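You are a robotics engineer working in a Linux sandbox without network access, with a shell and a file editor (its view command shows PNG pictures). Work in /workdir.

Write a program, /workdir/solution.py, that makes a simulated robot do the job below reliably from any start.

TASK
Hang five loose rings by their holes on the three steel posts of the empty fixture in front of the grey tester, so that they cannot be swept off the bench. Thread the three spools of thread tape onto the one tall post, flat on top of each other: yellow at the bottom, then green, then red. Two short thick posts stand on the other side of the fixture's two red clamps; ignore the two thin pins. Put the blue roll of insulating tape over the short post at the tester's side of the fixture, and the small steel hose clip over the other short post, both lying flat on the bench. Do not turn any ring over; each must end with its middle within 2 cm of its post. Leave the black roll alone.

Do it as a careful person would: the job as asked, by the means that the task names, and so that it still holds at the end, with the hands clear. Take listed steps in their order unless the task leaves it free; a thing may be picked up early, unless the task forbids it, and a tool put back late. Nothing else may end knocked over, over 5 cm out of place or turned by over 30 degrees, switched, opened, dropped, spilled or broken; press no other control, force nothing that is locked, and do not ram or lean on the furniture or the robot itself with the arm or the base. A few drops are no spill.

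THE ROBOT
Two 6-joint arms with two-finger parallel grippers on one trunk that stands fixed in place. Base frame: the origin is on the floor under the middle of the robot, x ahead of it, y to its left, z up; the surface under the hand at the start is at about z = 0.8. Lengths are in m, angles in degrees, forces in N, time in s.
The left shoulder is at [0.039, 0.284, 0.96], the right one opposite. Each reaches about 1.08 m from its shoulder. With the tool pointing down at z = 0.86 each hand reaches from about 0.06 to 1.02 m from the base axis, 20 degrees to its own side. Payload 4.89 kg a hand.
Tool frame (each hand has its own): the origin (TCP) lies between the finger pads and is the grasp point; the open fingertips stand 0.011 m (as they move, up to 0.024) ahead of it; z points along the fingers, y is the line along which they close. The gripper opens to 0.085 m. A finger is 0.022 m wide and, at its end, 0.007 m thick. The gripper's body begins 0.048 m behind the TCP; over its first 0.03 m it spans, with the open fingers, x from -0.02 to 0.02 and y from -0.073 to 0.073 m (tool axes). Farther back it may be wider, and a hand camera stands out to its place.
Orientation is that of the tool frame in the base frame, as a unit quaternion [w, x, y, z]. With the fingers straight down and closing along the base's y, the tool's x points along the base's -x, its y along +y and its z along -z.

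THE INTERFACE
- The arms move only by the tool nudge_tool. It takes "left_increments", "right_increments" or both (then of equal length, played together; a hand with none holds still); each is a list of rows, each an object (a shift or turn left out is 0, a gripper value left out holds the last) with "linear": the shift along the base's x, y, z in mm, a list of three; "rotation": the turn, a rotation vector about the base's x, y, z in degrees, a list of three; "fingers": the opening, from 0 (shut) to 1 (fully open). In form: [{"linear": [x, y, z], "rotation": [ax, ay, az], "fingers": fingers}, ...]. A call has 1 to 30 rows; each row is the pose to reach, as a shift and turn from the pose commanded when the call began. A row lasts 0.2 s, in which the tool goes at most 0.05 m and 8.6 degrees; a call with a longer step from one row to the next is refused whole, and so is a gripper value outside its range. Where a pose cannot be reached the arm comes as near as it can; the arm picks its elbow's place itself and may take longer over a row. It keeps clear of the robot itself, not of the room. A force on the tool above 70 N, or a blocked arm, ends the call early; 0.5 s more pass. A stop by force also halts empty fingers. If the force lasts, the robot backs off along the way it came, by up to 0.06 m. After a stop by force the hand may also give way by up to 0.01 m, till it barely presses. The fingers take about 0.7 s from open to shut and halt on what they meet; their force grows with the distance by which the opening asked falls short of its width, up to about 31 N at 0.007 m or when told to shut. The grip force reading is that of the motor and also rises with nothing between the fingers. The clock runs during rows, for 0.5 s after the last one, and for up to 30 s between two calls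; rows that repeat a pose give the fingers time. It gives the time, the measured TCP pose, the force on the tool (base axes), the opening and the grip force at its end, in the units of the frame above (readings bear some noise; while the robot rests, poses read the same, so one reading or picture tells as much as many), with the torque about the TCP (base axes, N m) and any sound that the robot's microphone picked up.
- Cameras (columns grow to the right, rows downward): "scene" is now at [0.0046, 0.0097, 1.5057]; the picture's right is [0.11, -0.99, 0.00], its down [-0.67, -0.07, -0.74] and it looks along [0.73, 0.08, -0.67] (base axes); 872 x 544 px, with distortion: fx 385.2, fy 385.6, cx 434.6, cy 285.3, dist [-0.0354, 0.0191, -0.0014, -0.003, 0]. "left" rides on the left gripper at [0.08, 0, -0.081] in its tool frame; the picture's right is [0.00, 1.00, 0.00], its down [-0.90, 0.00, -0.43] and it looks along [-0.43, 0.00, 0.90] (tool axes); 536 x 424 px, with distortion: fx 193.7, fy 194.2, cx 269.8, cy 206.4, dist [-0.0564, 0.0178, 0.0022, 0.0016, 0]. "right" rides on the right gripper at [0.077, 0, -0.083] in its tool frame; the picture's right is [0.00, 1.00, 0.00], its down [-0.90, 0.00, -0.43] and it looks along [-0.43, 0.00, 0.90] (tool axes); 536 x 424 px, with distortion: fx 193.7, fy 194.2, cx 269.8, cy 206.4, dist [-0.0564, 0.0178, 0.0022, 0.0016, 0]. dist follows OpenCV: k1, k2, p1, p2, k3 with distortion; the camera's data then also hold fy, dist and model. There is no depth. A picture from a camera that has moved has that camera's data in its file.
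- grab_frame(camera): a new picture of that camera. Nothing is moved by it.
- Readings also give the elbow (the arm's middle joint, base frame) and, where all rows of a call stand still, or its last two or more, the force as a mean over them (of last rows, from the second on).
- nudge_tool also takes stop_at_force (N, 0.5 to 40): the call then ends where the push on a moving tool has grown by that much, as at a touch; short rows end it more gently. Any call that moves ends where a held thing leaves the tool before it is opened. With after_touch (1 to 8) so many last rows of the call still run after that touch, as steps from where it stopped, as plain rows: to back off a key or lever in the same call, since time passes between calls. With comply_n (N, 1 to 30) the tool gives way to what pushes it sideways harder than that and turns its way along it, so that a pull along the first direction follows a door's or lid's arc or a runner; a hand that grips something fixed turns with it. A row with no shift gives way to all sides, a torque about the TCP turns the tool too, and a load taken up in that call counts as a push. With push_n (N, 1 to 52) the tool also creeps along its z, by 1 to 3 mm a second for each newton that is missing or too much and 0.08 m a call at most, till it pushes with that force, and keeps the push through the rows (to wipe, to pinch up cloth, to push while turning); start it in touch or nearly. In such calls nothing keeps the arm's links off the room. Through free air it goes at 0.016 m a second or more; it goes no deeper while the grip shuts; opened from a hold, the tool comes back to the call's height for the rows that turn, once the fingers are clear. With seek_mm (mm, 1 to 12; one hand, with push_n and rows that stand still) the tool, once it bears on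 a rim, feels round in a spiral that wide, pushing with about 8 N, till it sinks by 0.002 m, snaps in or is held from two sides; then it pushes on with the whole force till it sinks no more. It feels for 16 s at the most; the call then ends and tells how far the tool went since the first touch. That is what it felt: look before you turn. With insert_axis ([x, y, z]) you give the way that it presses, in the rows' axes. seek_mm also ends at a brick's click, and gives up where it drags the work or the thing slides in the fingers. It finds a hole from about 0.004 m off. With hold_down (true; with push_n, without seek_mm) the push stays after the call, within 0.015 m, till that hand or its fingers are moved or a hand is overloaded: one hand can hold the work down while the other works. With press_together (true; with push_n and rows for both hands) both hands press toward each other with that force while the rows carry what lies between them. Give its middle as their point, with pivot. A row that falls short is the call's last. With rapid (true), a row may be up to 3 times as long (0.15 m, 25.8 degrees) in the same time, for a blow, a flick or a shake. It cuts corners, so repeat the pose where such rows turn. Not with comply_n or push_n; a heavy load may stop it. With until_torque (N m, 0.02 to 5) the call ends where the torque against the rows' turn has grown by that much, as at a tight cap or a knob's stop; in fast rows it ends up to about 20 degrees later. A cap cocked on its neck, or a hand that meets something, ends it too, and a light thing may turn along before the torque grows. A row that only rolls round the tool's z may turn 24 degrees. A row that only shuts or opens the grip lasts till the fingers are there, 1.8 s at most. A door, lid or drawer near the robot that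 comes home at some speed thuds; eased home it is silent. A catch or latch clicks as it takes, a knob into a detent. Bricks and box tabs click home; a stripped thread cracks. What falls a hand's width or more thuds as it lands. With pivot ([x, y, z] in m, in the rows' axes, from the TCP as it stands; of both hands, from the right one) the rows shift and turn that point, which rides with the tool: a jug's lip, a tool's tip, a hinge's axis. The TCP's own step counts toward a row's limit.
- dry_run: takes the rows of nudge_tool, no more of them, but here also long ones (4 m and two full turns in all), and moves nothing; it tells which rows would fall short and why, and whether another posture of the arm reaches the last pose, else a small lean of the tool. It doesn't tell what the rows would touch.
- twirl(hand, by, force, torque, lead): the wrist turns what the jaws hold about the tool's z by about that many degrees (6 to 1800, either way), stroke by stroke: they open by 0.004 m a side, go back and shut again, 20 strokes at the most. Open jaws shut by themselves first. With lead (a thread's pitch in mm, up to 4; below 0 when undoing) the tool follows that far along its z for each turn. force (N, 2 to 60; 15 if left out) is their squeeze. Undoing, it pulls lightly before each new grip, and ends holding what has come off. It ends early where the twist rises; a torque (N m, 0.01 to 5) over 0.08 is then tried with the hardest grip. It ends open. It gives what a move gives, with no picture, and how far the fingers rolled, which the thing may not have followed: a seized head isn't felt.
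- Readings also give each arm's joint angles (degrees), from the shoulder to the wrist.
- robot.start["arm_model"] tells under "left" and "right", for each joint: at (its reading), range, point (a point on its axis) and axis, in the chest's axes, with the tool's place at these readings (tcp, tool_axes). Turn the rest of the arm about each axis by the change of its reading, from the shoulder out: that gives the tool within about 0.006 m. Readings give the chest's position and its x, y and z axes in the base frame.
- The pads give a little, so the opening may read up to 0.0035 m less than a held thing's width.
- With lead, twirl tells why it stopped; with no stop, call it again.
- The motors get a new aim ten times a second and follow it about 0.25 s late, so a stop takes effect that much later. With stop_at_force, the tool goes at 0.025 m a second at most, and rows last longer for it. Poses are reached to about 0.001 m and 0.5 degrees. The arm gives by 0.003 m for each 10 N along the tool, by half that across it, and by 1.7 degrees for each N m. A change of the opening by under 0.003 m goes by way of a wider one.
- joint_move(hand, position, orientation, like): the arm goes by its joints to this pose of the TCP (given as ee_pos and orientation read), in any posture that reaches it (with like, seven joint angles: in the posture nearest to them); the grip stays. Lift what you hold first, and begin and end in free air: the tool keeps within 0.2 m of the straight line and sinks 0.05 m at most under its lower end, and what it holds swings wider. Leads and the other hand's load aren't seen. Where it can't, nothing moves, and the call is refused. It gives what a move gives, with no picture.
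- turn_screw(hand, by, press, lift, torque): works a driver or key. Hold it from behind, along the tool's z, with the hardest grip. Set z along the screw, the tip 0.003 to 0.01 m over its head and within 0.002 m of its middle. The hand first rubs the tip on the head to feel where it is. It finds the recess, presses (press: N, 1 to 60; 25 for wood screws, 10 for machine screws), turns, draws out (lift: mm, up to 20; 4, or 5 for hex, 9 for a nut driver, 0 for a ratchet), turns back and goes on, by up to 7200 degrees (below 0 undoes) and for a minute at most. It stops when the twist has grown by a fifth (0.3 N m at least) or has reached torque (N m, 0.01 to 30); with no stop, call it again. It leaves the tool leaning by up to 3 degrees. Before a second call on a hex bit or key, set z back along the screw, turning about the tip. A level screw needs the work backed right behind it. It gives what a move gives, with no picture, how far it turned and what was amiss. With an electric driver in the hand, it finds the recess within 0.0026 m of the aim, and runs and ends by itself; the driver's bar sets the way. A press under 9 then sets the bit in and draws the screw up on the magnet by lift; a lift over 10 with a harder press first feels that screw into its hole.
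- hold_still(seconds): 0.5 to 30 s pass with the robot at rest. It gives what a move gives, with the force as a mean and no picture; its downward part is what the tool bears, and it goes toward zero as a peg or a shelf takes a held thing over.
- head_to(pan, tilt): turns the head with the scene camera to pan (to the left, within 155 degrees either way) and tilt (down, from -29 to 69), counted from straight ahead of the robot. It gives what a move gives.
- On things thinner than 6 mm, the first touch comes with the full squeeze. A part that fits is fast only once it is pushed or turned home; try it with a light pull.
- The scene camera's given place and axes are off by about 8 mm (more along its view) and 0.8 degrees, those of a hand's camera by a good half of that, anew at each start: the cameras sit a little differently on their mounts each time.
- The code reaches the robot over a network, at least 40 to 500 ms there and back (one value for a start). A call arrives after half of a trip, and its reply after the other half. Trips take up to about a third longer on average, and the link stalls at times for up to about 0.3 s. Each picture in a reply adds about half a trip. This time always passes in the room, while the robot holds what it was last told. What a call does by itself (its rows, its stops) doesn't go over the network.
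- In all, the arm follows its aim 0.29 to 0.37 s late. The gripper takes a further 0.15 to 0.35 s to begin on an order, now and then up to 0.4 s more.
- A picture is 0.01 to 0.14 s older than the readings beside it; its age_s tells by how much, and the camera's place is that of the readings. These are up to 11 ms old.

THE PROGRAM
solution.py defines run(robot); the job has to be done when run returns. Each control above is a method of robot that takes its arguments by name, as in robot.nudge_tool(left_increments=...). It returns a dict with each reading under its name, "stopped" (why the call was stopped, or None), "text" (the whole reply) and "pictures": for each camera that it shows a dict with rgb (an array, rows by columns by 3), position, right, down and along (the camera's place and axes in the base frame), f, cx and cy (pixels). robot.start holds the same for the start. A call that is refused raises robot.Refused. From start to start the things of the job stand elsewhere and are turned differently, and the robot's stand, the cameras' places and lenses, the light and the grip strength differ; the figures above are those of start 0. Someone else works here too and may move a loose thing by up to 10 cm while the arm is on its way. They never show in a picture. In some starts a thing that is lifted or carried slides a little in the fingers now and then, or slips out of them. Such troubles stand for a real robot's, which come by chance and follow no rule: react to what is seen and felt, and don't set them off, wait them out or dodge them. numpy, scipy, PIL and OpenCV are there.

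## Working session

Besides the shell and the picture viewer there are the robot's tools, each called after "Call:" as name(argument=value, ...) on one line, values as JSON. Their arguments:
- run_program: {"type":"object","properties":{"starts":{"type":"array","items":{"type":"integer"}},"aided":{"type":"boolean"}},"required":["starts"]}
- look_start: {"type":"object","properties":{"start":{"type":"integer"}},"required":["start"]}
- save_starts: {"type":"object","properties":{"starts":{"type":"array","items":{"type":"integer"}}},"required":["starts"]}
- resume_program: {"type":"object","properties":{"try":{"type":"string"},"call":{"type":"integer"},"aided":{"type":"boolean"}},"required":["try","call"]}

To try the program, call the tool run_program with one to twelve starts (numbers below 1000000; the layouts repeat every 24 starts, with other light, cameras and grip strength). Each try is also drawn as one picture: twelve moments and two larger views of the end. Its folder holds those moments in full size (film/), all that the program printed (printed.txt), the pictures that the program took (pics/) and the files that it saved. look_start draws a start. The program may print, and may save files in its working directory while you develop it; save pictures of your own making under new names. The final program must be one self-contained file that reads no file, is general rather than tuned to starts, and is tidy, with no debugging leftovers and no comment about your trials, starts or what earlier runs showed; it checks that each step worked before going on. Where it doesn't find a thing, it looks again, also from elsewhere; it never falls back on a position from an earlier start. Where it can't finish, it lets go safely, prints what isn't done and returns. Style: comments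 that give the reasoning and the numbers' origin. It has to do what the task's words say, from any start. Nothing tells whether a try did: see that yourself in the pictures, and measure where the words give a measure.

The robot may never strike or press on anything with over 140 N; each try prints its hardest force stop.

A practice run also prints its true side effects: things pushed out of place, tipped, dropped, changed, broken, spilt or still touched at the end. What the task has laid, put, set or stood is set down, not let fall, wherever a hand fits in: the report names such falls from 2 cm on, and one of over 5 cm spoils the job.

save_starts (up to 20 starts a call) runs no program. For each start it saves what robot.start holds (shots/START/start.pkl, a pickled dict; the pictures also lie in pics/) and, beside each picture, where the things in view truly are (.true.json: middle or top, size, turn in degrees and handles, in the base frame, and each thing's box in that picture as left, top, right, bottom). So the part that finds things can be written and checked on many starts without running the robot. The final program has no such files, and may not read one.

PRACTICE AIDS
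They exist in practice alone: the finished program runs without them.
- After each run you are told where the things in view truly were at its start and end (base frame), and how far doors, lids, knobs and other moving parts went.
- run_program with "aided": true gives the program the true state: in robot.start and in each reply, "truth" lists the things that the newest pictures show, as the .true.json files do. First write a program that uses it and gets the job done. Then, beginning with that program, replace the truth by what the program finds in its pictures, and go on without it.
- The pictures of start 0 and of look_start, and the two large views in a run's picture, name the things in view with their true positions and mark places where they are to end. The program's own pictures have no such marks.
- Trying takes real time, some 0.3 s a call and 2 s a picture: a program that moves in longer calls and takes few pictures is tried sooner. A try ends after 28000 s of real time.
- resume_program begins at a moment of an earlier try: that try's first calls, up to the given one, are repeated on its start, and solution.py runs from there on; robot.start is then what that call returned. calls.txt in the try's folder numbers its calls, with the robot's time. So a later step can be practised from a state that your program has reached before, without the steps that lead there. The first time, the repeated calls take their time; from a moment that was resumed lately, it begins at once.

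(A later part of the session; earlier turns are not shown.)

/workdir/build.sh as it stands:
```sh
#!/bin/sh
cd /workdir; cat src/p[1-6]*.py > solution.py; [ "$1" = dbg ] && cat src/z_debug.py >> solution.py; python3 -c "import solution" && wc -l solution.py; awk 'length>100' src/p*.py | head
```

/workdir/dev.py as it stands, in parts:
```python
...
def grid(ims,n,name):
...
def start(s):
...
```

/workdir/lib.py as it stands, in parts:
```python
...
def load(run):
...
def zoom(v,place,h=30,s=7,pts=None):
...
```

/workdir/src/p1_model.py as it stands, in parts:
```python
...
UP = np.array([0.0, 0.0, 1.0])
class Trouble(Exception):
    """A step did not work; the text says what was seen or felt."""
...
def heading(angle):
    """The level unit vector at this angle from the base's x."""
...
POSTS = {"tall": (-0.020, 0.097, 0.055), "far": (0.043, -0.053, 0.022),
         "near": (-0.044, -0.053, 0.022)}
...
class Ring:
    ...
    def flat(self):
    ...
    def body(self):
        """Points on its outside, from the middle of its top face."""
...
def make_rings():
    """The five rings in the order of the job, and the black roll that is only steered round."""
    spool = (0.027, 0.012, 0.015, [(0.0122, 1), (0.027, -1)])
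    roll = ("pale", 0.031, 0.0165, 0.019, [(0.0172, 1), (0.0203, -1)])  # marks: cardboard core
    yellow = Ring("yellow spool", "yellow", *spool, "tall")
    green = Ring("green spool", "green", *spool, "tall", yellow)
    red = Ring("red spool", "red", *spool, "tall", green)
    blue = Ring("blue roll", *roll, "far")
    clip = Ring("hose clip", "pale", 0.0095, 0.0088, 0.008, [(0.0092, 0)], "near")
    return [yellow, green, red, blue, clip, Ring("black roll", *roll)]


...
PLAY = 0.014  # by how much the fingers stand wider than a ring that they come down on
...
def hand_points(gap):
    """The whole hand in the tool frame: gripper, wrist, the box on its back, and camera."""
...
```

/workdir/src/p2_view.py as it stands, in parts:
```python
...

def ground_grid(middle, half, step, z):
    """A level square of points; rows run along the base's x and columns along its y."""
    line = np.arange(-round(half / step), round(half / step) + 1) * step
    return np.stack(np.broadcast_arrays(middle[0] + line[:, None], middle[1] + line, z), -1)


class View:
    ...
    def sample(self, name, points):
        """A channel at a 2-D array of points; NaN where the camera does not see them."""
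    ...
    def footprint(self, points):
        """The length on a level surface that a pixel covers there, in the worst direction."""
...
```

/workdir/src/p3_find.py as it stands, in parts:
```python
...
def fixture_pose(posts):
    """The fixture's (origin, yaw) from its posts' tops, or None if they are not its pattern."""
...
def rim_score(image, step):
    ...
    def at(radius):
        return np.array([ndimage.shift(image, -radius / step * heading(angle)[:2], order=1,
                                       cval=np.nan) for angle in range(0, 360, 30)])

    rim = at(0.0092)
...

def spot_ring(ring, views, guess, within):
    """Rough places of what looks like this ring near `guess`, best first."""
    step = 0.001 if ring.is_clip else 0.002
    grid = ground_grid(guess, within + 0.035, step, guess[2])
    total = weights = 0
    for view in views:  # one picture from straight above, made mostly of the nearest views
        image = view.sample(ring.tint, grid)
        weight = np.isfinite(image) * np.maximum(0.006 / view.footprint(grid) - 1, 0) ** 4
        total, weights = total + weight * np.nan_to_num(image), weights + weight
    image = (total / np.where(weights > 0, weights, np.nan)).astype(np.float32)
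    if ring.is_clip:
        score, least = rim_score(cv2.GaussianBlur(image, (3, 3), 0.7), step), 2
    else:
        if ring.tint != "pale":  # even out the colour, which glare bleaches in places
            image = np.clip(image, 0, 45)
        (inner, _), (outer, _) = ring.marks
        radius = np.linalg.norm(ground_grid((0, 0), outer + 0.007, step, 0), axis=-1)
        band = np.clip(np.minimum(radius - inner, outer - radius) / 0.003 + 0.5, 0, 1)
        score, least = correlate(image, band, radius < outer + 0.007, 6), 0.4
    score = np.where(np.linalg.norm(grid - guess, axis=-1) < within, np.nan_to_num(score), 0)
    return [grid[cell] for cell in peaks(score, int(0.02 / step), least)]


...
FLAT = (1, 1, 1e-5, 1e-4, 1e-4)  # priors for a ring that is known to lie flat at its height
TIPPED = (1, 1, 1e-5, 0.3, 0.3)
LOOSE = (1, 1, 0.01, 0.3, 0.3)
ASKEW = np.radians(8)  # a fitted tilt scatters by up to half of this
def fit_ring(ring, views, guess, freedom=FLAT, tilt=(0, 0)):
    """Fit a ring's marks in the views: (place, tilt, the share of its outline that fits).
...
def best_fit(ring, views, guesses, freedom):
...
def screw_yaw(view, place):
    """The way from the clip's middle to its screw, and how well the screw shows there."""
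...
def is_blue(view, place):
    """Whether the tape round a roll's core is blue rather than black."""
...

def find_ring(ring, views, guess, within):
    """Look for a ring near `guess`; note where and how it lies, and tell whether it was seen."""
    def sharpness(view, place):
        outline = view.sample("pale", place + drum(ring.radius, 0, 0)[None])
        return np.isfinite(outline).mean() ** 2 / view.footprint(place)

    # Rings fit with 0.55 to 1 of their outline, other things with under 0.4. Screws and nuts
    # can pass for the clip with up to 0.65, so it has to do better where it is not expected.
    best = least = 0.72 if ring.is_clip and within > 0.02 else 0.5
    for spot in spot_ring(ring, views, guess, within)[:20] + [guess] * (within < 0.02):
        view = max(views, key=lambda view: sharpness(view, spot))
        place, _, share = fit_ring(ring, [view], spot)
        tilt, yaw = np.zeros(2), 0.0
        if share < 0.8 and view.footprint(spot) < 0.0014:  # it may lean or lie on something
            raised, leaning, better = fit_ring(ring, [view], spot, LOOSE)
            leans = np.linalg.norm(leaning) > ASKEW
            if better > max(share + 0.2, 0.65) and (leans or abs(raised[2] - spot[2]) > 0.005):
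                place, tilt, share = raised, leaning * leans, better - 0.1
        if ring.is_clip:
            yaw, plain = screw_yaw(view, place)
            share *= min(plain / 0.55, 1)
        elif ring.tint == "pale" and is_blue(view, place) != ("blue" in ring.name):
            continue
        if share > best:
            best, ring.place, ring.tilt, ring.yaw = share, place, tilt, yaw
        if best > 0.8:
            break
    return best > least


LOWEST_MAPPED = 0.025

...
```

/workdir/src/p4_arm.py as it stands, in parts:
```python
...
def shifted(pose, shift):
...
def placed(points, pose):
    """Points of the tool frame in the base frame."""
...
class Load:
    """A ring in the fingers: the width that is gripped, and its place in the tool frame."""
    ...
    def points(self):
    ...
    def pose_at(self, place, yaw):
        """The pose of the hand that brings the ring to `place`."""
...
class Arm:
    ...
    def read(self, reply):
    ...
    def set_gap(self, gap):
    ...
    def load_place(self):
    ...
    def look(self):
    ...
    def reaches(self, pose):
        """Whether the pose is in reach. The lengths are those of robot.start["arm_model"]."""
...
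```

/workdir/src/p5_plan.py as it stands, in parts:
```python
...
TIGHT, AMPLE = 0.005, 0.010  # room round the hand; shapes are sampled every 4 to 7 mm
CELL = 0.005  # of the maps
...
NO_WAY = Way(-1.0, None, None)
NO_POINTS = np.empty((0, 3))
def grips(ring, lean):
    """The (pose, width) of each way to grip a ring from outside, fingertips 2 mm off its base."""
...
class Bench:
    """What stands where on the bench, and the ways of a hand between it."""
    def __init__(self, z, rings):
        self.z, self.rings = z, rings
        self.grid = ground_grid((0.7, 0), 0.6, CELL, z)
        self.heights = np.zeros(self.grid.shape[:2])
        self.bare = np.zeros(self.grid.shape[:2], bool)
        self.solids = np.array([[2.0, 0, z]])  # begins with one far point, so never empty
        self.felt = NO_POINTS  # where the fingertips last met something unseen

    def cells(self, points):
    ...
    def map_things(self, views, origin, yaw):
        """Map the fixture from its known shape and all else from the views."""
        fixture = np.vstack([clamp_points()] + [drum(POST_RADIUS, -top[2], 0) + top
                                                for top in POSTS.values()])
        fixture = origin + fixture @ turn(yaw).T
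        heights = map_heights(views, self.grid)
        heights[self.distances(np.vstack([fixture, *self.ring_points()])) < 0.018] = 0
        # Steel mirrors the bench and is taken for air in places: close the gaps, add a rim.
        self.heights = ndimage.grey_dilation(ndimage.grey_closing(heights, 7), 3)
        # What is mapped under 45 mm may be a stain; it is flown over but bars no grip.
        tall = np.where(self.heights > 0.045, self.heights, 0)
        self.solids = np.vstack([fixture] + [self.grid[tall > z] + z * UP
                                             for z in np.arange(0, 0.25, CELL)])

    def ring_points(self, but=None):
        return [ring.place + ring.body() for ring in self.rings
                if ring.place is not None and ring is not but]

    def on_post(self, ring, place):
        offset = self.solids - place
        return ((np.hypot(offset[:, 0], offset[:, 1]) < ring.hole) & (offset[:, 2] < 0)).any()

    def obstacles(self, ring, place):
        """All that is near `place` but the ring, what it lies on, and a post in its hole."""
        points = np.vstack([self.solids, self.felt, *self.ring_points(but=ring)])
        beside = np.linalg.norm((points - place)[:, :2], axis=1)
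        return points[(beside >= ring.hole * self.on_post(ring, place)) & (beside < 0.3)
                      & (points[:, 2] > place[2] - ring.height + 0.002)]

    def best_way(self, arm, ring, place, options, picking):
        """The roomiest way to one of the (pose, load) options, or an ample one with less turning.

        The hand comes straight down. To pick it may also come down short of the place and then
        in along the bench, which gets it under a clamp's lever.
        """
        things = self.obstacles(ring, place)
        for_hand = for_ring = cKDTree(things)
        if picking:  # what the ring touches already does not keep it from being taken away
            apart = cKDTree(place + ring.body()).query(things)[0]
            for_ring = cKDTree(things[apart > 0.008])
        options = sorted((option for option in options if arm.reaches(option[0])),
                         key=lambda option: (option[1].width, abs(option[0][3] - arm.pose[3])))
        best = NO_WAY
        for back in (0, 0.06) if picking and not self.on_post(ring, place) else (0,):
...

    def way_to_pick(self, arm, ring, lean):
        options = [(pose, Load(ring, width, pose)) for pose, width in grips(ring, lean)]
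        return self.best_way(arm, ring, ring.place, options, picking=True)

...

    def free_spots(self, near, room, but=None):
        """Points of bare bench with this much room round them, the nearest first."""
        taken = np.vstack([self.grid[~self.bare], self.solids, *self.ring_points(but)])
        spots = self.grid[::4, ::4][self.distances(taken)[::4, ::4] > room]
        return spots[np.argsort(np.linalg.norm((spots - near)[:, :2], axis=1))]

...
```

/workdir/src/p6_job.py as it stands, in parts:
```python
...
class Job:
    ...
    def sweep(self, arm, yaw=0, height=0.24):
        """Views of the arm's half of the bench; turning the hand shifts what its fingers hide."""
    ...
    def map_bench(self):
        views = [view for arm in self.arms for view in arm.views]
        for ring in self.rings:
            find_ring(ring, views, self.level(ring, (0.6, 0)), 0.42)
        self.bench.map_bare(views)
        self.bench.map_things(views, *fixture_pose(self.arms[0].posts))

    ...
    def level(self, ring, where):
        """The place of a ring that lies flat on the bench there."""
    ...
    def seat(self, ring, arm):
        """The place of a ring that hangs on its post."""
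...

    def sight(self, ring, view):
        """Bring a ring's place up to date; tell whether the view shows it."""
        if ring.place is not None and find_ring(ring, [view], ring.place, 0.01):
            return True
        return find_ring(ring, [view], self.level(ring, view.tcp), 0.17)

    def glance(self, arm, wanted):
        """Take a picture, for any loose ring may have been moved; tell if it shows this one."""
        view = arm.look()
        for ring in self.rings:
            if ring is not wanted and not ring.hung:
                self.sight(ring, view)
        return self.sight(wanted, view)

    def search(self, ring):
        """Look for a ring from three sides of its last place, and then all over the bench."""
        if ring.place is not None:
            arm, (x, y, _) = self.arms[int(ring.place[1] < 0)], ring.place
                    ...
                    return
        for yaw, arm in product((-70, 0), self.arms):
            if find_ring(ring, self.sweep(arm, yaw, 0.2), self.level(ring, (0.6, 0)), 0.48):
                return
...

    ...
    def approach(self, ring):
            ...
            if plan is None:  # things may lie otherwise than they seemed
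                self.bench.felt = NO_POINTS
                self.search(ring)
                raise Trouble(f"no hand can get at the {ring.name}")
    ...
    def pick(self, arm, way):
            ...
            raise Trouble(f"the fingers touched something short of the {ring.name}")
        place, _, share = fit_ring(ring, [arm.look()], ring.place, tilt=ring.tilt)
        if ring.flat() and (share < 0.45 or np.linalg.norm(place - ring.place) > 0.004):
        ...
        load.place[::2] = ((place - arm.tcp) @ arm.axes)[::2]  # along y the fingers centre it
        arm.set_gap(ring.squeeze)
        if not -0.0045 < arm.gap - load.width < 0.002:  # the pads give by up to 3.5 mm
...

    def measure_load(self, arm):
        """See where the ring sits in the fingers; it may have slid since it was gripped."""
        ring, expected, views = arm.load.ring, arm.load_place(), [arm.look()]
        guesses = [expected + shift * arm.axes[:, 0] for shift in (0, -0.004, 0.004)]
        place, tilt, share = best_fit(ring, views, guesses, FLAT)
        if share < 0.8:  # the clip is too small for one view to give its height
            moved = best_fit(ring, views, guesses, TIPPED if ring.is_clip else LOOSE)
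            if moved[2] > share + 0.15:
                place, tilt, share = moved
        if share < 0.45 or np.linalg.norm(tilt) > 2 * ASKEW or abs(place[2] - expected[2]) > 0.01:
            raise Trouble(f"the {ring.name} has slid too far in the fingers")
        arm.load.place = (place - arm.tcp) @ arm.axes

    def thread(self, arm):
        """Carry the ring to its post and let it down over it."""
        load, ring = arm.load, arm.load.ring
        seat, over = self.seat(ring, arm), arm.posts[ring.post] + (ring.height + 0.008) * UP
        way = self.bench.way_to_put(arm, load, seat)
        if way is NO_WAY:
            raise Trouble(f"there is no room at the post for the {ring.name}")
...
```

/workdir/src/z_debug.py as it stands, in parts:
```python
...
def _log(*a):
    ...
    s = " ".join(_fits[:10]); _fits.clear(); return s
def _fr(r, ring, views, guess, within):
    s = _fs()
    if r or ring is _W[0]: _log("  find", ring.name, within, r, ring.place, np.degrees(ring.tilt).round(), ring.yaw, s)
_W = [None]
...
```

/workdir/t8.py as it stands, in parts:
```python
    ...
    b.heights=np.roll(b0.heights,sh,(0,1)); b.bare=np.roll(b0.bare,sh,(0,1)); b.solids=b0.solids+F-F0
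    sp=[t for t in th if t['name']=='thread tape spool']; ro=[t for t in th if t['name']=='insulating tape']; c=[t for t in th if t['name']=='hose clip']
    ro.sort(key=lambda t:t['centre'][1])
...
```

View /workdir/v/a.png

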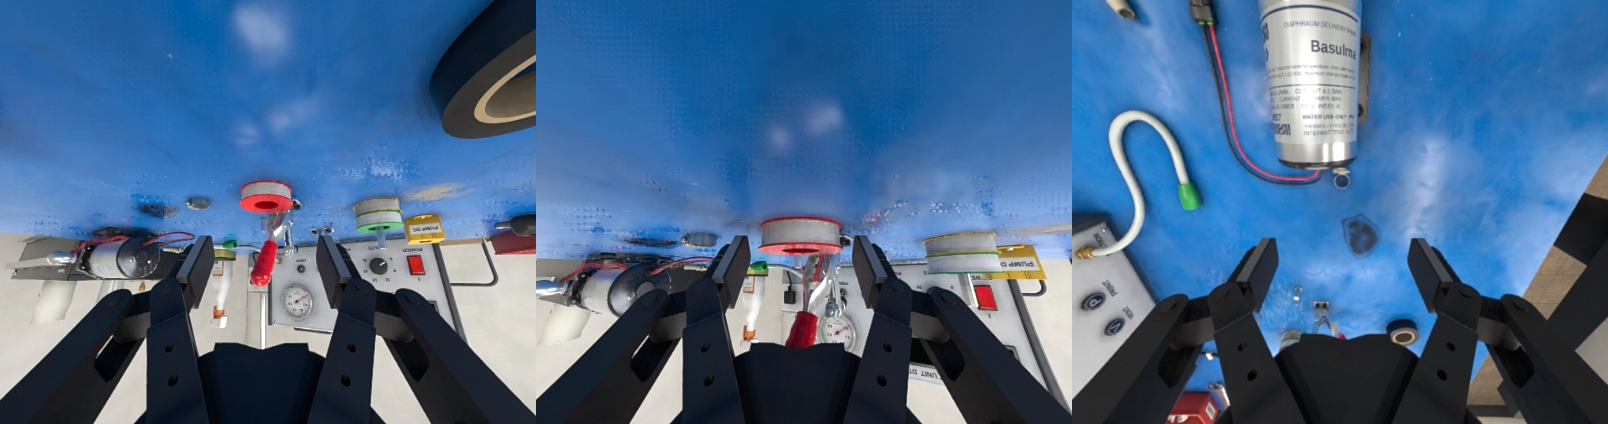

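View /workdir/v/b.png

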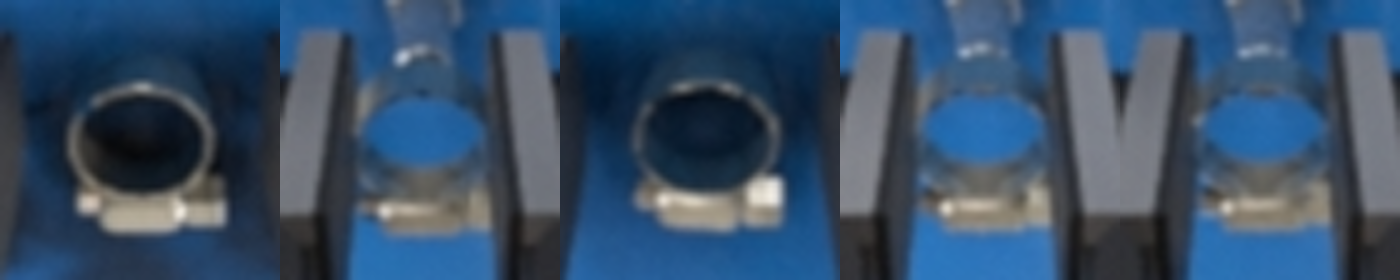

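```bash
cd /workdir && cat >> lib.py <<'E'
import re
def replay(run, nviews=16):
    """Job rebuilt from a run's survey views."""
    V=load(run); txt=open(glob.glob(f'/workdir/runs/{run}*/dbg.txt')[0]).read()
    s=int(re.search(r'start(\d+)',glob.glob(f'/workdir/runs/{run}*')[0]).group(1))
    class R: pass
    rb=R(); rb.start=dev.start(s%24)[0]; job=Job(rb)
    job.bench=Bench(float(re.search(r'bench ([\d.]+)',txt).group(1)),job.rings)
    P=[np.array(m.split(),float) for m in re.findall(r'  post \[([^\]]*)\]',txt)]
    job.arms[1].posts=dict(zip(POSTS,P[:3])); job.arms[0].posts=dict(zip(POSTS,P[3:6]))
    sides=dict((int(n),s) for n,s in re.findall(r'look (\d+) (\w+)',txt))
    for a in job.arms: a.views=[v for i,v in enumerate(V[:nviews]) if sides[i]==a.side]
    job.map_bench()
    return job,V
def showmap(b,s=4,pts=None):
    h=cv2.applyColorMap(np.clip(b.heights/0.15*255,0,255).astype(np.uint8),cv2.COLORMAP_JET); h[b.heights==0]=0
    h[(b.heights==0)&b.bare]=(60,60,60)
    for p in b.ring_points(): h[b.cells(p)]=(255,255,255)
    h=cv2.resize(h,None,fx=s,fy=s,interpolation=cv2.INTER_NEAREST)
    return h[::-1,::-1].copy()
E
cat > t12.py <<'E'
from lib import *
job,V=replay('010_start47'); b=job.bench
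clip=job.rings[4]; print(clip.place)
clip.place=np.array([0.691,-0.1996,0.8077]); clip.yaw=-92
m1=showmap(b,3)
b.map_things(V[:16]+V[39:50],*fixture_pose(job.arms[0].posts))
dev.grid([m1,showmap(b,3)],2,'v/a.png')
for i in range(16):
    v=V[i]; pl,_,sh=fit_ring(clip,[v],clip.place); print(i,round(sh,2),np.round(screw_yaw(v,pl),2),round(v.footprint(pl)*1000,1))
dev.grid([zoom(V[i],clip.place,h=40,s=3) for i in (4,5,6,7,8,9,10,11,46,47)],5,'v/b.png')
E
python3 t12.py; for r in runs/010*; do echo $r; grep -hE "picked|load gap|left the" $r/dbg.txt | cut -c1-110 | grep -v stop | awk '{$1="";print}' | cut -c1-80 ; done | head -90
```

```text
None
0 0.46 [-92.     0.69] 6.6
1 0.71 [-96.     0.53] 3.9
2 0.73 [-84.     0.63] 2.6
3 0.56 [-88.     0.67] 5.8
4 0.71 [-98.     0.73] 3.2
5 0.0 [-180.    0.] 3.3
6 0.94 [-86.     0.65] 2.0
7 0.9 [-90.     0.39] 1.8
8 0.71 [-84.    0.7] 2.8
9 0.0 [-180.    0.] 1.9
10 0.0 [-180.    0.] 1.6
11 0.79 [-84.     0.75] 2.4
12 0.0 [-180.    0.] 2.5
13 0.64 [-82.     0.69] 3.8
14 0.0 [-180.    0.] 5.2
15 0.85 [-122.      0.22] 4.6
runs/010_start24
 195 picked gap 0.0512 held [0. 0. 6.9] F0.98
 208 load gap 0.0512 held [-0.1 -0.1 6.9] F0.88 F0.87 F0.87
 276 picked gap 0.0508 held [0.5 0. 7.1] F0.97
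 292 load gap 0.0508 held [0.8 0.1 7.1] F0.99 F0.99 F0.95
 367 picked gap 0.0524 held [0.1 0. 9.6] F0.85
 378 load gap 0.0524 held [ 0.4 -0. 9.5] F0.91 F0.91 F0.85
 444 picked gap 0.062 held [-0.8 0. 2.5] F1.00
 466 load gap 0.062 held [-1. 0. 3.2] F0.99 F0.97 F1.00
 526 picked gap 0.0186 held [-4.7 0. 18.1] F0.98
 577 picked gap 0.0181 held [-4.2 -0. 18. ] F0.81
 616 picked gap 0.0181 held [-4.2 -0. 17.7] F0.79
 623 load gap 0.0181 held [-4.8 -0.8 17.7] F0.00 F0.33 F0.00 T0.50(z-0 t8) T0.46
runs/010_start28
 175 picked gap 0.0523 held [0.4 0. 7.2] F0.98
 188 load gap 0.0523 held [ 0. -0.2 7.2] F0.87 F0.86 F0.11
 251 picked gap 0.05 held [0.8 0. 6.6] F0.96
 270 load gap 0.05 held [ 0.8 -0.4 6.6] F0.84 F0.84 F0.84
 746 picked gap 0.0622 held [0.7 0. 1.2] F1.00
 766 load gap 0.0622 held [ 0.6 -0.7 1.2] F0.99 F0.99 F1.00
 814 picked gap 0.0185 held [ 4.3 0. 18.6] F1.00
 822 load gap 0.0185 held [ 4.5 0.3 18.6] F1.04 F1.04 F0.46
runs/010_start32
 185 picked gap 0.0531 held [0.8 0. 6.9] F0.98
 199 load gap 0.0531 held [ 0.3 -0.1 6.9] F0.99 F0.99 F0.06
 269 picked gap 0.0529 held [0.2 0. 7.5] F0.96
 287 load gap 0.0529 held [ 0.9 -0.1 7.5] F0.99 F0.99 F0.99
 347 picked gap 0.0523 held [0. 0. 7.3] F0.97
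 357 load gap 0.0523 held [ 0.4 -0.1 7.3] F0.96 F0.96 F0.96
 423 picked gap 0.0619 held [-0.1 0. 1.3] F1.00
 441 load gap 0.0619 held [ 0.8 -0.5 1.3] F0.94 F0.94 F0.94
 498 picked gap 0.0256 held [-0. 3.5 17.9] F0.98
 505 load gap 0.0256 held [-0.3 2.7 17.9] F1.03 F1.03 F0.00
runs/010_start35
 182 picked gap 0.0521 held [0.6 0. 6.9] F0.95
 200 load gap 0.0521 held [ 0.3 -0.1 6.9] F0.94 F0.95 F0.09
 266 picked gap 0.0511 held [-0.4 0. 7.2] F0.97
 270 TROUBLE the green spool left the fingers
 291 picked gap 0.0538 held [-0.4 0. 6.9] F0.97
 311 load gap 0.0532 held [ 0.2 -0.4 6.9] F0.97 F0.97 F0.97
 387 picked gap 0.0524 held [ 0.7 -0. 10.2] F0.89
 403 load gap 0.0524 held [ 0.2 0.1 10.4] F0.88 F0.72 F0.00
 462 picked gap 0.0616 held [-0.7 0. 1.2] F1.00
 481 load gap 0.0616 held [-0.2 -0.8 1.2] F0.95 F0.95 F0.95
 528 picked gap 0.018 held [ 4.1 -0. 18.2] F0.98
 534 load gap 0.018 held [ 4.6 -0.3 18.2] F0.79 F0.00 F0.38 T0.83(z-0 t1) T0.00(
runs/010_start38
 175 picked gap 0.054 held [0.3 0. 7.4] F0.99
 195 load gap 0.054 held [0.2 0.7 7.4] F0.97 F0.97 F0.97
 262 picked gap 0.0503 held [0.2 0. 6.8] F0.92
 283 load gap 0.0503 held [0.5 0.9 6.8] F0.85 F0.85 F0.85
 385 picked gap 0.0535 held [0.2 0. 8. ] F0.98
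 393 load gap 0.0535 held [0.3 1.1 8. ] F0.99 F0.99 F0.99
 450 picked gap 0.0616 held [0.7 0. 0.9] F1.00
 467 load gap 0.0616 held [0.9 0.2 0.9] F0.95 F0.95 F0.95
 520 picked gap 0.0254 held [ 0.6 3.5 18.3] F1.00
 527 load gap 0.0254 held [ 0. 1.5 18.3] F1.03 F1.03 F0.00
runs/010_start47
 170 picked gap 0.053 held [0.4 0. 7.1] F0.97
 190 load gap 0.053 held [0.2 0.1 7.1] F0.95 F0.95 F0.94
 260 picked gap 0.0517 held [0.3 0. 7.7] F0.88
 286 load gap 0.0517 held [0.5 0.3 7.7] F1.01 F1.01 F1.01
 346 picked gap 0.0539 held [-0. 0. 7.5] F0.98
 362 load gap 0.0539 held [0.4 0.1 7.5] F1.00 F1.00 F1.00
 427 picked gap 0.0599 held [-0.1 0. 0.9] F1.00
 446 TROUBLE the blue roll left the fingers
 472 picked gap 0.0611 held [-0. 0. 2.] F1.00
 478 load gap 0.0605 held [ 0.4 -0.1 2. ] F0.99 F0.98 F0.98Traceback (most recent call last):
  File "/workdir/t12.py", line 10, in <module>
    dev.grid([zoom(V[i],clip.place,h=40,s=3) for i in (4,5,6,7,8,9,10,11,46,47)],5,'v/b.png')
              ~~~~^^^^^^^^^^^^^^^^^^^^^^^^^^
  File "/workdir/lib.py", line 9, in zoom
    u=v.pixels(np.asarray(place,float)); im=dev.crop(v.picture['rgb'],*u,h=h,s=s); o=u.astype(int)-h
                                            ~~~~~~~~^^^^^^^^^^^^^^^^^^^^^^^^^^^^^
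  File "/workdir/dev.py", line 8, in crop
    return cv2.resize(a[v:v+2*h,u:u+2*h],None,fx=s,fy=s,interpolation=cv2.INTER_CUBIC)
           ~~~~~~~~~~^^^^^^^^^^^^^^^^^^^^^^^^^^^^^^^^^^^^^^^^^^^^^^^^^^^^^^^^^^^^^^^^^
cv2.error: OpenCV(4.12.0) /io/opencv/modules/imgproc/src/resize.cpp:4208: error: (-215:Assertion failed) !ssize.empty() in function 'resize'
```

View /workdir/v/a.png

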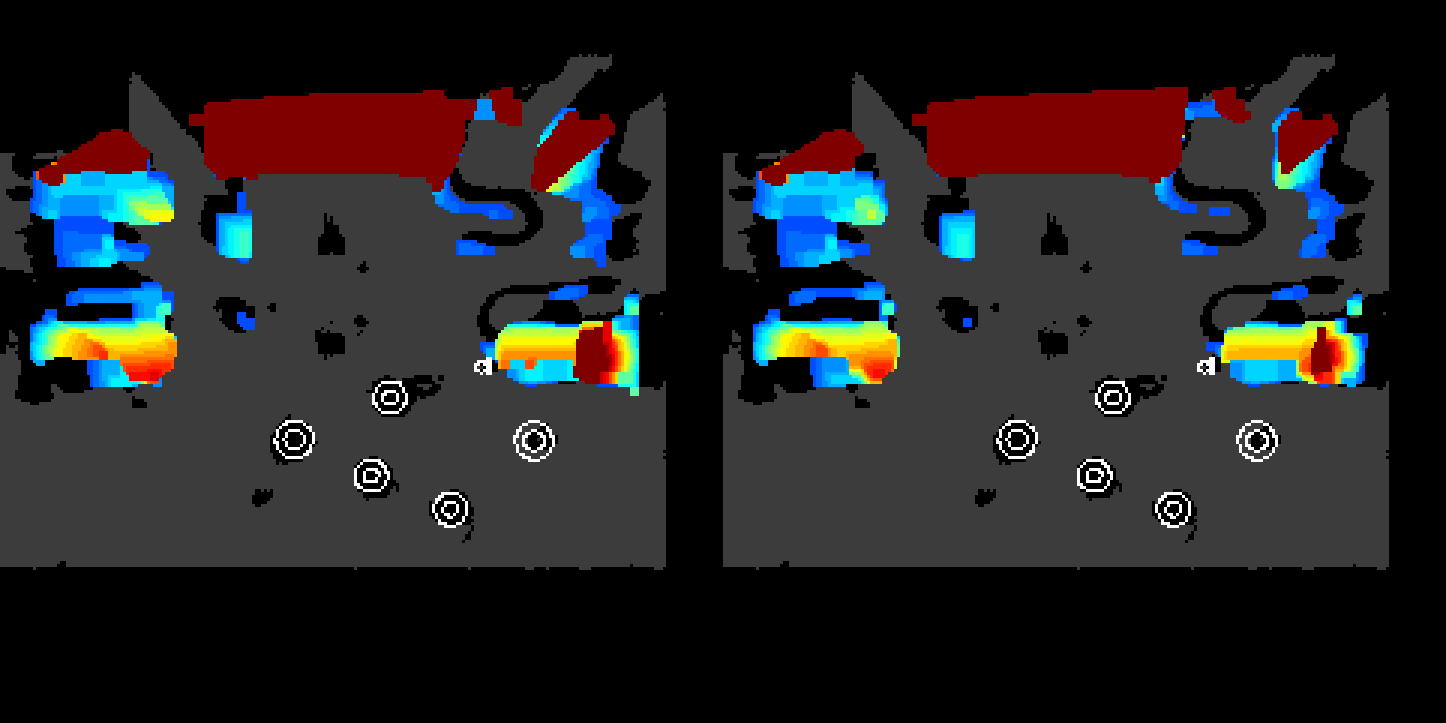

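View /workdir/v/b.png

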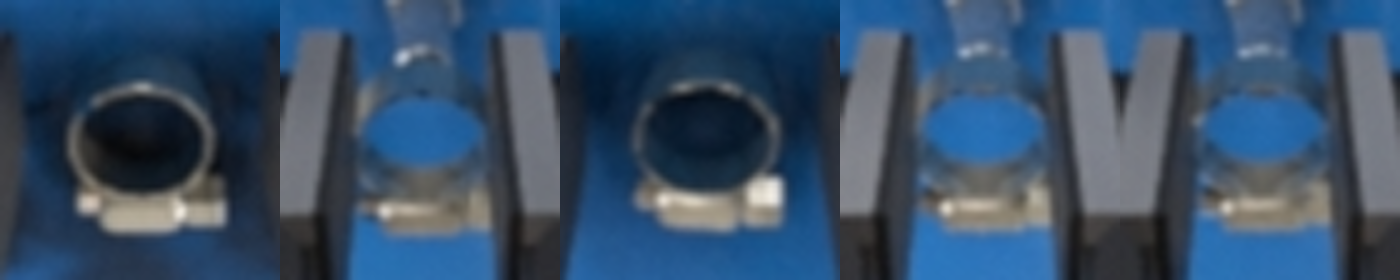

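```bash
cd /workdir && cat > t12.py <<'E'
from lib import *
job,V=replay('010_start47'); b=job.bench
clip=job.rings[4]
clip.place=np.array([0.691,-0.1996,0.8077]); clip.yaw=-92
i,j=b.cells(clip.place)
print('y', (b.grid[i,j-9:j+4,1]*1000).round())
for k in range(i+12,i-6,-1): print(round(b.grid[k,0,0]*1000),(b.heights[k,j-9:j+4]*1000).round().astype(int))
things=b.obstacles(clip,clip.place); T=cKDTree(things)
apart=cKDTree(clip.place+clip.body()).query(things)[0]; R=cKDTree(things[apart>.008])
arm=job.arms[1]
for lean in range(0,55,10):
    for pose,w in grips(clip,lean):
        if abs(pose[3])>181: continue
        L=Load(clip,w,pose); hand=np.vstack([hand_points(w+PLAY),hand_points(w)]); d=T.query(placed(hand,pose))[0]
        print(lean,pose[3],w,arm.reaches(pose),job.arms[0].reaches(pose),'hand %.1f'%(d.min()*1000),(hand[d.argmin()]*1000).round(),'ring %.1f'%(1000*R.query(placed(L.points(),shifted(pose,.003*UP)))[0].min()))
dev.grid([zoom(V[i],clip.place,h=40,s=4) for i in (4,6,7,8,11,46,47,48)],4,'v/b.png')
E
python3 t12.py
```

```text
y [-245. -240. -235. -230. -225. -220. -215. -210. -205. -200. -195. -190. -185.]
750 [80 80 80  0  0  0  0  0  0  0  0  0  0]
745 [85 85 85 80  0  0  0  0  0  0  0  0  0]
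740 [90 90 90 85  0  0  0  0  0  0  0  0  0]
735 [95 95 90 85 75  0  0  0  0  0  0  0  0]
730 [95 95 95 90 80 30 30 30 30 30  0  0  0]
725 [100 100 100  95  80  35  35  35  35  30   0   0   0]
720 [105 105 100  95  85  45  45  45  35  30   0   0   0]
715 [110 110 105 100  85  45  45  45  35   0   0   0   0]
710 [110 110 110 100  85  45  45  45   0   0   0   0   0]
705 [110 110 110 100  85  45  45  30   0   0   0   0   0]
700 [115 115 115 105  30   0   0   0   0   0   0   0   0]
695 [115 115 115 105   0   0   0   0   0   0   0   0   0]
690 [115 115 115 105   0   0   0   0   0   0   0   0   0]
685 [40  0  0  0  0  0  0  0  0  0  0  0  0]
680 [40  0  0  0  0  0  0  0  0  0  0  0  0]
675 [40  0  0  0  0  0  0  0  0  0  0  0  0]
670 [0 0 0 0 0 0 0 0 0 0 0 0 0]
665 [0 0 0 0 0 0 0 0 0 0 0 0 0]
0 -92.0 0.019 True True hand 1.3 [-14.  20. -18.] ring 7.5
0 88.0 0.019 True True hand 0.7 [ 44. -16. -79.] ring 7.5
0 -2.0 0.026 True True hand 0.1 [  0. -27.  -4.] ring 7.5
0 178.0 0.026 False False hand 0.1 [ 0. 27. -4.] ring 7.5
10 -92.0 0.019 True True hand 2.0 [-11.  24.  20.] ring 7.5
10 88.0 0.019 True False hand 0.4 [ 37. -16. -85.] ring 7.5
10 -2.0 0.026 True True hand 0.4 [-11. -26.  10.] ring 7.5
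10 178.0 0.026 False False hand 0.4 [ -6.  27. -53.] ring 7.5
20 -92.0 0.019 True True hand 0.8 [-11.  20.  23.] ring 7.5
20 88.0 0.019 True False hand 0.2 [  6. -25. -52.] ring 7.5
20 -2.0 0.026 True True hand 0.4 [  0. -27.  15.] ring 7.5
20 178.0 0.026 False False hand 0.1 [-14.  37. -39.] ring 7.5
30 -92.0 0.019 True True hand 1.3 [-11.  20.  23.] ring 7.5
30 88.0 0.019 True False hand 0.3 [  6. -25. -52.] ring 7.5
30 -2.0 0.026 True True hand 0.2 [-11. -26.  16.] ring 7.5
30 178.0 0.026 False False hand 0.2 [ 16.  35. -69.] ring 7.5
40 -92.0 0.019 True True hand 2.0 [-11.  20.  23.] ring 7.5
40 88.0 0.019 True False hand 0.1 [  7. -35. -28.] ring 7.5
40 -2.0 0.026 False False hand 0.4 [  0. -27.  23.] ring 7.5
40 178.0 0.026 False False hand 0.3 [  0.  21. -23.] ring 7.5
50 -92.0 0.019 True False hand 1.6 [-11.  24.  23.] ring 7.5
50 88.0 0.019 True False hand 0.2 [  7. -20. -15.] ring 7.5
50 -2.0 0.026 False False hand 0.5 [-11. -27.   7.] ring 7.5
50 178.0 0.026 False False hand 0.2 [  0.  56. -37.] ring 7.5
```

View /workdir/v/b.png

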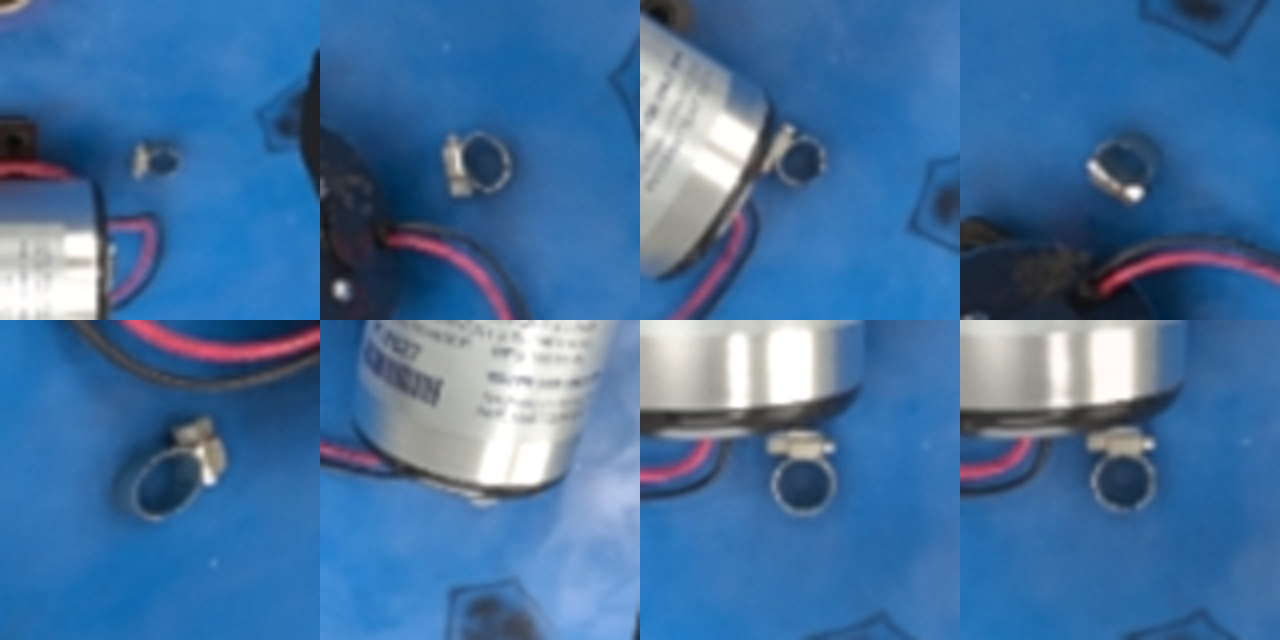

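```bash
cd /workdir && cat > ed.py <<'E'
def sub(f,a,b):
    f='/workdir/src/'+[x for x in __import__('os').listdir('/workdir/src') if x.startswith(f)][0]
    s=open(f).read(); assert s.count(a)==1,(f,s.count(a),a); open(f,'w').write(s.replace(a,b))
def between(f,a,b,new):
    f='/workdir/src/'+[x for x in __import__('os').listdir('/workdir/src') if x.startswith(f)][0]
    s=open(f).read(); i=s.index(a); j=s.index(b,i+1) if b else len(s); open(f,'w').write(s[:i]+new+s[j:])
E
python3 - <<'E'
from ed import *
sub('p3','''        return np.array([ndimage.shift(image, -radius / step * heading(angle)[:2], order=1,
                                       cval=np.nan) for angle in range(0, 360, 30)])
''','''        shifts = (-radius / step * heading(angle)[1::-1] for angle in range(0, 360, 30))
        return np.array([cv2.warpAffine(image, np.c_[np.eye(2), shift], image.shape[::-1],
                                        borderValue=np.nan) for shift in shifts])
''')
between('p3','def spot_ring(','    if ring.is_clip:\n        score','''def spot_ring(ring, view, guess, within):
    """Rough places of what looks like this ring near `guess`, best first."""
    step = 0.001 if ring.is_clip else 0.002
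    grid = ground_grid(guess, within + 0.035, step, guess[2])
    image = view.sample(ring.tint, grid)
    image[view.footprint(grid) > COARSE] = np.nan
''')
between('p3','def find_ring(','LOWEST_MAPPED =','''def find_ring(ring, view, guess, within):
    """Look for a ring near `guess`; note where and how it lies, and tell whether it was seen."""
    sightings = []
    for spot in spot_ring(ring, view, guess, within)[:12] + [guess] * (within < 0.02):
        place, _, share = fit_ring(ring, [view], spot)
        tilt, yaw = np.zeros(2), 0.0
        if share < 0.8 and view.footprint(spot) < FINE:  # it may lean or lie on something
            raised, leaning, better = fit_ring(ring, [view], spot, LOOSE)
            leans = np.linalg.norm(leaning) > ASKEW
            if better > max(share + 0.2, 0.65) and (leans or abs(raised[2] - spot[2]) > 0.005):
                place, tilt, share = raised, leaning * leans, better - 0.1
        # Rings fit with 0.55 to 1 of their outline, other things with under 0.4.
        least = 0.5
        if ring.is_clip:
            yaw, plain = screw_yaw(view, place)
            share *= min(plain / 0.55, 1)
            if ring.place is None or np.linalg.norm(place - ring.place) > 0.002:
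                least = 0.72  # in a new place: screws and nuts can pass for it with up to 0.65
        elif ring.tint == "pale" and is_blue(view, place) != ("blue" in ring.name):
            continue
        if share > least:
            sightings.append((share, place, tilt, yaw))
        if share > 0.8:
            break
    if sightings:
        _, ring.place, ring.tilt, ring.yaw = max(sightings, key=lambda sighting: sighting[0])
    return bool(sightings)


''')
sub('p2','''def ground_grid(''','''FINE, COARSE = 0.0015, 0.0035  # a pixel's footprint that is fit to measure a ring, and to find it


def ground_grid(''')

# planning: doubtful things
sub('p5','''        self.felt = NO_POINTS  # where the fingertips last met something unseen
''','''        self.doubtful = NO_POINTS  # what is mapped but may well be air
        self.felt = NO_POINTS  # where the fingertips last met something unseen
''')
between('p5','        # Steel mirrors the bench','    def ring_points','''        # Steel mirrors the bench and is taken for air in places: close the gaps, add a rim.
        closed = ndimage.grey_closing(heights, 7)
        self.heights = ndimage.grey_dilation(closed, 3)
        # Stains and leads are mapped up to 45 mm high, and beside a tall thing up to 60 mm.
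        # They are flown over, but a hand may come down among them by feel.
        self.solids = np.vstack([fixture, self.columns(closed, 0.0625)])
        self.doubtful = self.columns(self.heights, 0.0475)

    def columns(self, heights, lowest):
        """Points that fill a height map wherever it is higher than `lowest`."""
        return np.vstack([self.grid[heights > max(z, lowest)] + z * UP
                          for z in np.arange(0, 0.25, CELL)])

''')
between('p5','    def obstacles(','        beside = ','''    def obstacles(self, ring, place, more):
        """All that is near `place` but the ring, what it lies on, and a post in its hole."""
        points = np.vstack([self.solids, *more, *self.ring_points(but=ring)])
''')
sub('p5','def best_way(self, arm, ring, place, options, picking):','def best_way(self, arm, ring, place, options, more, picking):')
sub('p5','things = self.obstacles(ring, place)','things = self.obstacles(ring, place, more)')
between('p5','    def way_to_pick(','    def free_spots','''    def way_to_pick(self, arm, ring, lean, more):
        options = [(pose, Load(ring, width, pose)) for pose, width in grips(ring, lean)]
        return self.best_way(arm, ring, ring.place, options, more, picking=True)

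    def way_to_put(self, arm, load, place):
        options = [(load.pose_at(place, yaw), load) for yaw in range(-220, 221, 10)]
        return self.best_way(arm, load.ring, place, options, [self.doubtful], picking=False)

    def plan(self, ring, seat, arms):
        """The arm and the way to take a ring, and whether it can go to its seat in that grip.

        An upright hand and the first arm are best; a leaning hand reaches farther and gets
        under things. What is not sure to be in the way is heeded for as long as that leaves a
        way. None if no hand can get at the ring.
        """
        best, merit = None, -1
        for more in ([self.felt, self.doubtful], [self.felt], []):
            for lean, arm in product(range(0, 55, 5), arms):
                drawback = 0.0001 * lean + 0.001 * arms.index(arm)  # counted as lost room
                if AMPLE - drawback <= merit:
                    continue
                pick = self.way_to_pick(arm, ring, lean, more)
                if pick is NO_WAY:
                    continue
                put = self.way_to_put(arm, pick.load, seat)
                direct = put is not NO_WAY and ring.flat()
                value = (min(pick.room, put.room) if direct else pick.room - 0.003) - drawback
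                if value > merit:
                    best, merit = (arm, pick, direct), value
            if best:
                break
        return best

''')
sub('p5','taken = np.vstack([self.grid[~self.bare], self.solids, *self.ring_points(but)])','taken = np.vstack([self.grid[~self.bare], self.solids, *self.ring_points(but)])')

sub('p6','''            find_ring(ring, views, self.level(ring, (0.6, 0)), 0.42)
''','''            self.sight(ring, *views)
''')
between('p6','    def sight(','    def glance','''    def sight(self, ring, *views):
        """Bring a ring's place up to date; tell whether one of the views shows it."""
        for view in views:
            if ring.place is not None and find_ring(ring, view, ring.place, 0.01):
                return True
            around = 0.12 + view.tcp[2] - self.bench.z  # about as far as a view is sharp enough
            if find_ring(ring, view, self.level(ring, view.tcp), around):
                return True
        return False

''')
sub('p6','if find_ring(ring, self.sweep(arm, yaw, 0.2), self.level(ring, (0.6, 0)), 0.48):','if self.sight(ring, *self.sweep(arm, yaw, 0.2)):')
sub('p6','''        for view in views:
            self.sight(ring, view)
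        place, tilt, share = best_fit''','''        self.sight(ring, *views)
        place, tilt, share = best_fit''')
sub('p6','''                self.bench.felt = NO_POINTS
                self.search(ring)''','''                self.search(ring)''')
between('p6','        place, _, share = fit_ring(ring, [arm.look()]','        arm.set_gap(ring.squeeze)','''        view = arm.look()
        if ring.flat() and view.footprint(ring.place) < FINE:  # a leaning hand sees it edge-on
            place, _, share = fit_ring(ring, [view], ring.place)
            if share < 0.45 or np.linalg.norm(place - ring.place) > 0.004:
                raise Trouble(f"the {ring.name} is no longer between the fingers")
            ring.place = place
        load.place[::2] = ((ring.place - arm.tcp) @ arm.axes)[::2]  # along y the fingers centre it
''')
between('p6','    def measure_load(','    def thread','''    def measure_load(self, arm):
        """See where the ring sits in the fingers; it may have slid since it was gripped.

        Where the picture does not tell, as when the clip's rim is dull, the touch will.
        """
        ring, expected, view = arm.load.ring, arm.load_place(), arm.look()
        guesses = [expected + shift * arm.axes[:, 0] for shift in (0, -0.004, 0.004)]
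        place, tilt, share = best_fit(ring, [view], guesses, FLAT)
        if share < 0.8:  # the clip is too small for one view to give its height
            moved = best_fit(ring, [view], guesses, TIPPED if ring.is_clip else LOOSE)
            if moved[2] > share + 0.15:
                place, tilt, share = moved
        if share < 0.6 or view.footprint(expected) > FINE:
            return
        if np.linalg.norm(tilt) > 2 * ASKEW or abs(place[2] - expected[2]) > 0.01:
            raise Trouble(f"the {ring.name} has slid too far in the fingers")
        arm.load.place = (place - arm.tcp) @ arm.axes

''')
sub('z_','def _fr(r, ring, views, guess, within):','def _fr(r, ring, view, guess, within):')
sub('z_','''_log("  find", ring.name, within, r,''','''_log("  find", ring.name, round(within, 2), r,''')
E
./build.sh dbg; cat > t13.py <<'E'
from lib import *
for run in sys.argv[1:]:
    t0=time.time(); job,V=replay(run); s=int(run.split('start')[1]); d,th=dev.start(s%24); t1=time.time()
    sp=[t for t in th if t['name']=='thread tape spool']; ro=[t for t in th if t['name']=='insulating tape']; c=[t for t in th if t['name']=='hose clip']
    ro.sort(key=lambda t:t['centre'][1])
    print(run,round(t1-t0),[None if r.place is None else round(1000*np.hypot(*(r.place[:2]-t['centre'][:2])),1).item() for r,t in zip(job.rings,sp+ro[:1]+c+ro[1:])], job.rings[4].yaw, c[0]['yaw'],end=' ')
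    clip=job.rings[4]
    for r in job.rings[:4]: r.place=job.seat(r,job.arms[0])
    p=job.bench.plan(clip,job.seat(clip,job.arms[1]),job.arms[::-1]); print(p and (p[0].side,p[1].poses[-1][3:],round(p[1].room,4),p[1].load.width,p[2]),round(time.time()-t1))
E
python3 t13.py 010_start24 010_start28 010_start32 010_start35 010_start38 010_start47
```

```text
1367 solution.pyTraceback (most recent call last):
  File "/workdir/t13.py", line 3, in <module>
    t0=time.time(); job,V=replay(run); s=int(run.split('start')[1]); d,th=dev.start(s%24); t1=time.time()
                          ~~~~~~^^^^^
  File "/workdir/lib.py", line 26, in replay
    job.map_bench()
    ~~~~~~~~~~~~~^^
  File "<string>", line 1049, in map_bench
  File "<string>", line 1079, in sight
  File "<string>", line 556, in find_ring
TypeError: can't multiply sequence by non-int of type 'numpy.bool'
```

```bash
cd /workdir && python3 - <<'E'
from ed import *
sub('p3','''    sightings = []
    for spot in spot_ring(ring, view, guess, within)[:12] + [guess] * (within < 0.02):
''','''    spots, sightings = spot_ring(ring, view, guess, within)[:12], []
    if within < 0.02:  # the guess is as good as a spot
        spots.append(guess)
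    for spot in spots:
''')
E
./build.sh dbg; python3 t13.py 010_start24 010_start28 010_start32 010_start35 010_start38 010_start47
```

```text
1369 solution.py
010_start24 18 [0.1, 0.5, 0.4, 0.6, 2.8, 0.5] 40.0 37.0 ('right', array([40.,  0.]), 0.01, 0.019, True) 0
010_start28 12 [0.5, 0.8, 0.4, 0.6, 3.5, 0.7] -106.0 -102.0 ('right', array([74.,  0.]), 0.01, 0.019, True) 0
010_start32 11 [0.8, 0.4, 0.3, 0.5, 2.7, 0.5] -2.0 -5.0 ('right', array([88.,  0.]), 0.01, 0.026, True) 0
010_start35 13 [1.4, 1.0, 1.0, 1.2, 2.0, 1.4] -46.0 -49.0 ('right', array([-46.,   0.]), 0.01, 0.019, True) 0
010_start38 19 [0.8, 0.8, 0.9, 0.8, 2.2, 0.7] 34.0 28.0 ('right', array([34.,  0.]), 0.01, 0.019, True) 0
010_start47 45 [0.2, 0.1, 0.2, 0.7, 2.2, 0.3] -86.0 -91.0 ('right', array([-86.,  15.]), 0.01, 0.019, True) 4
```

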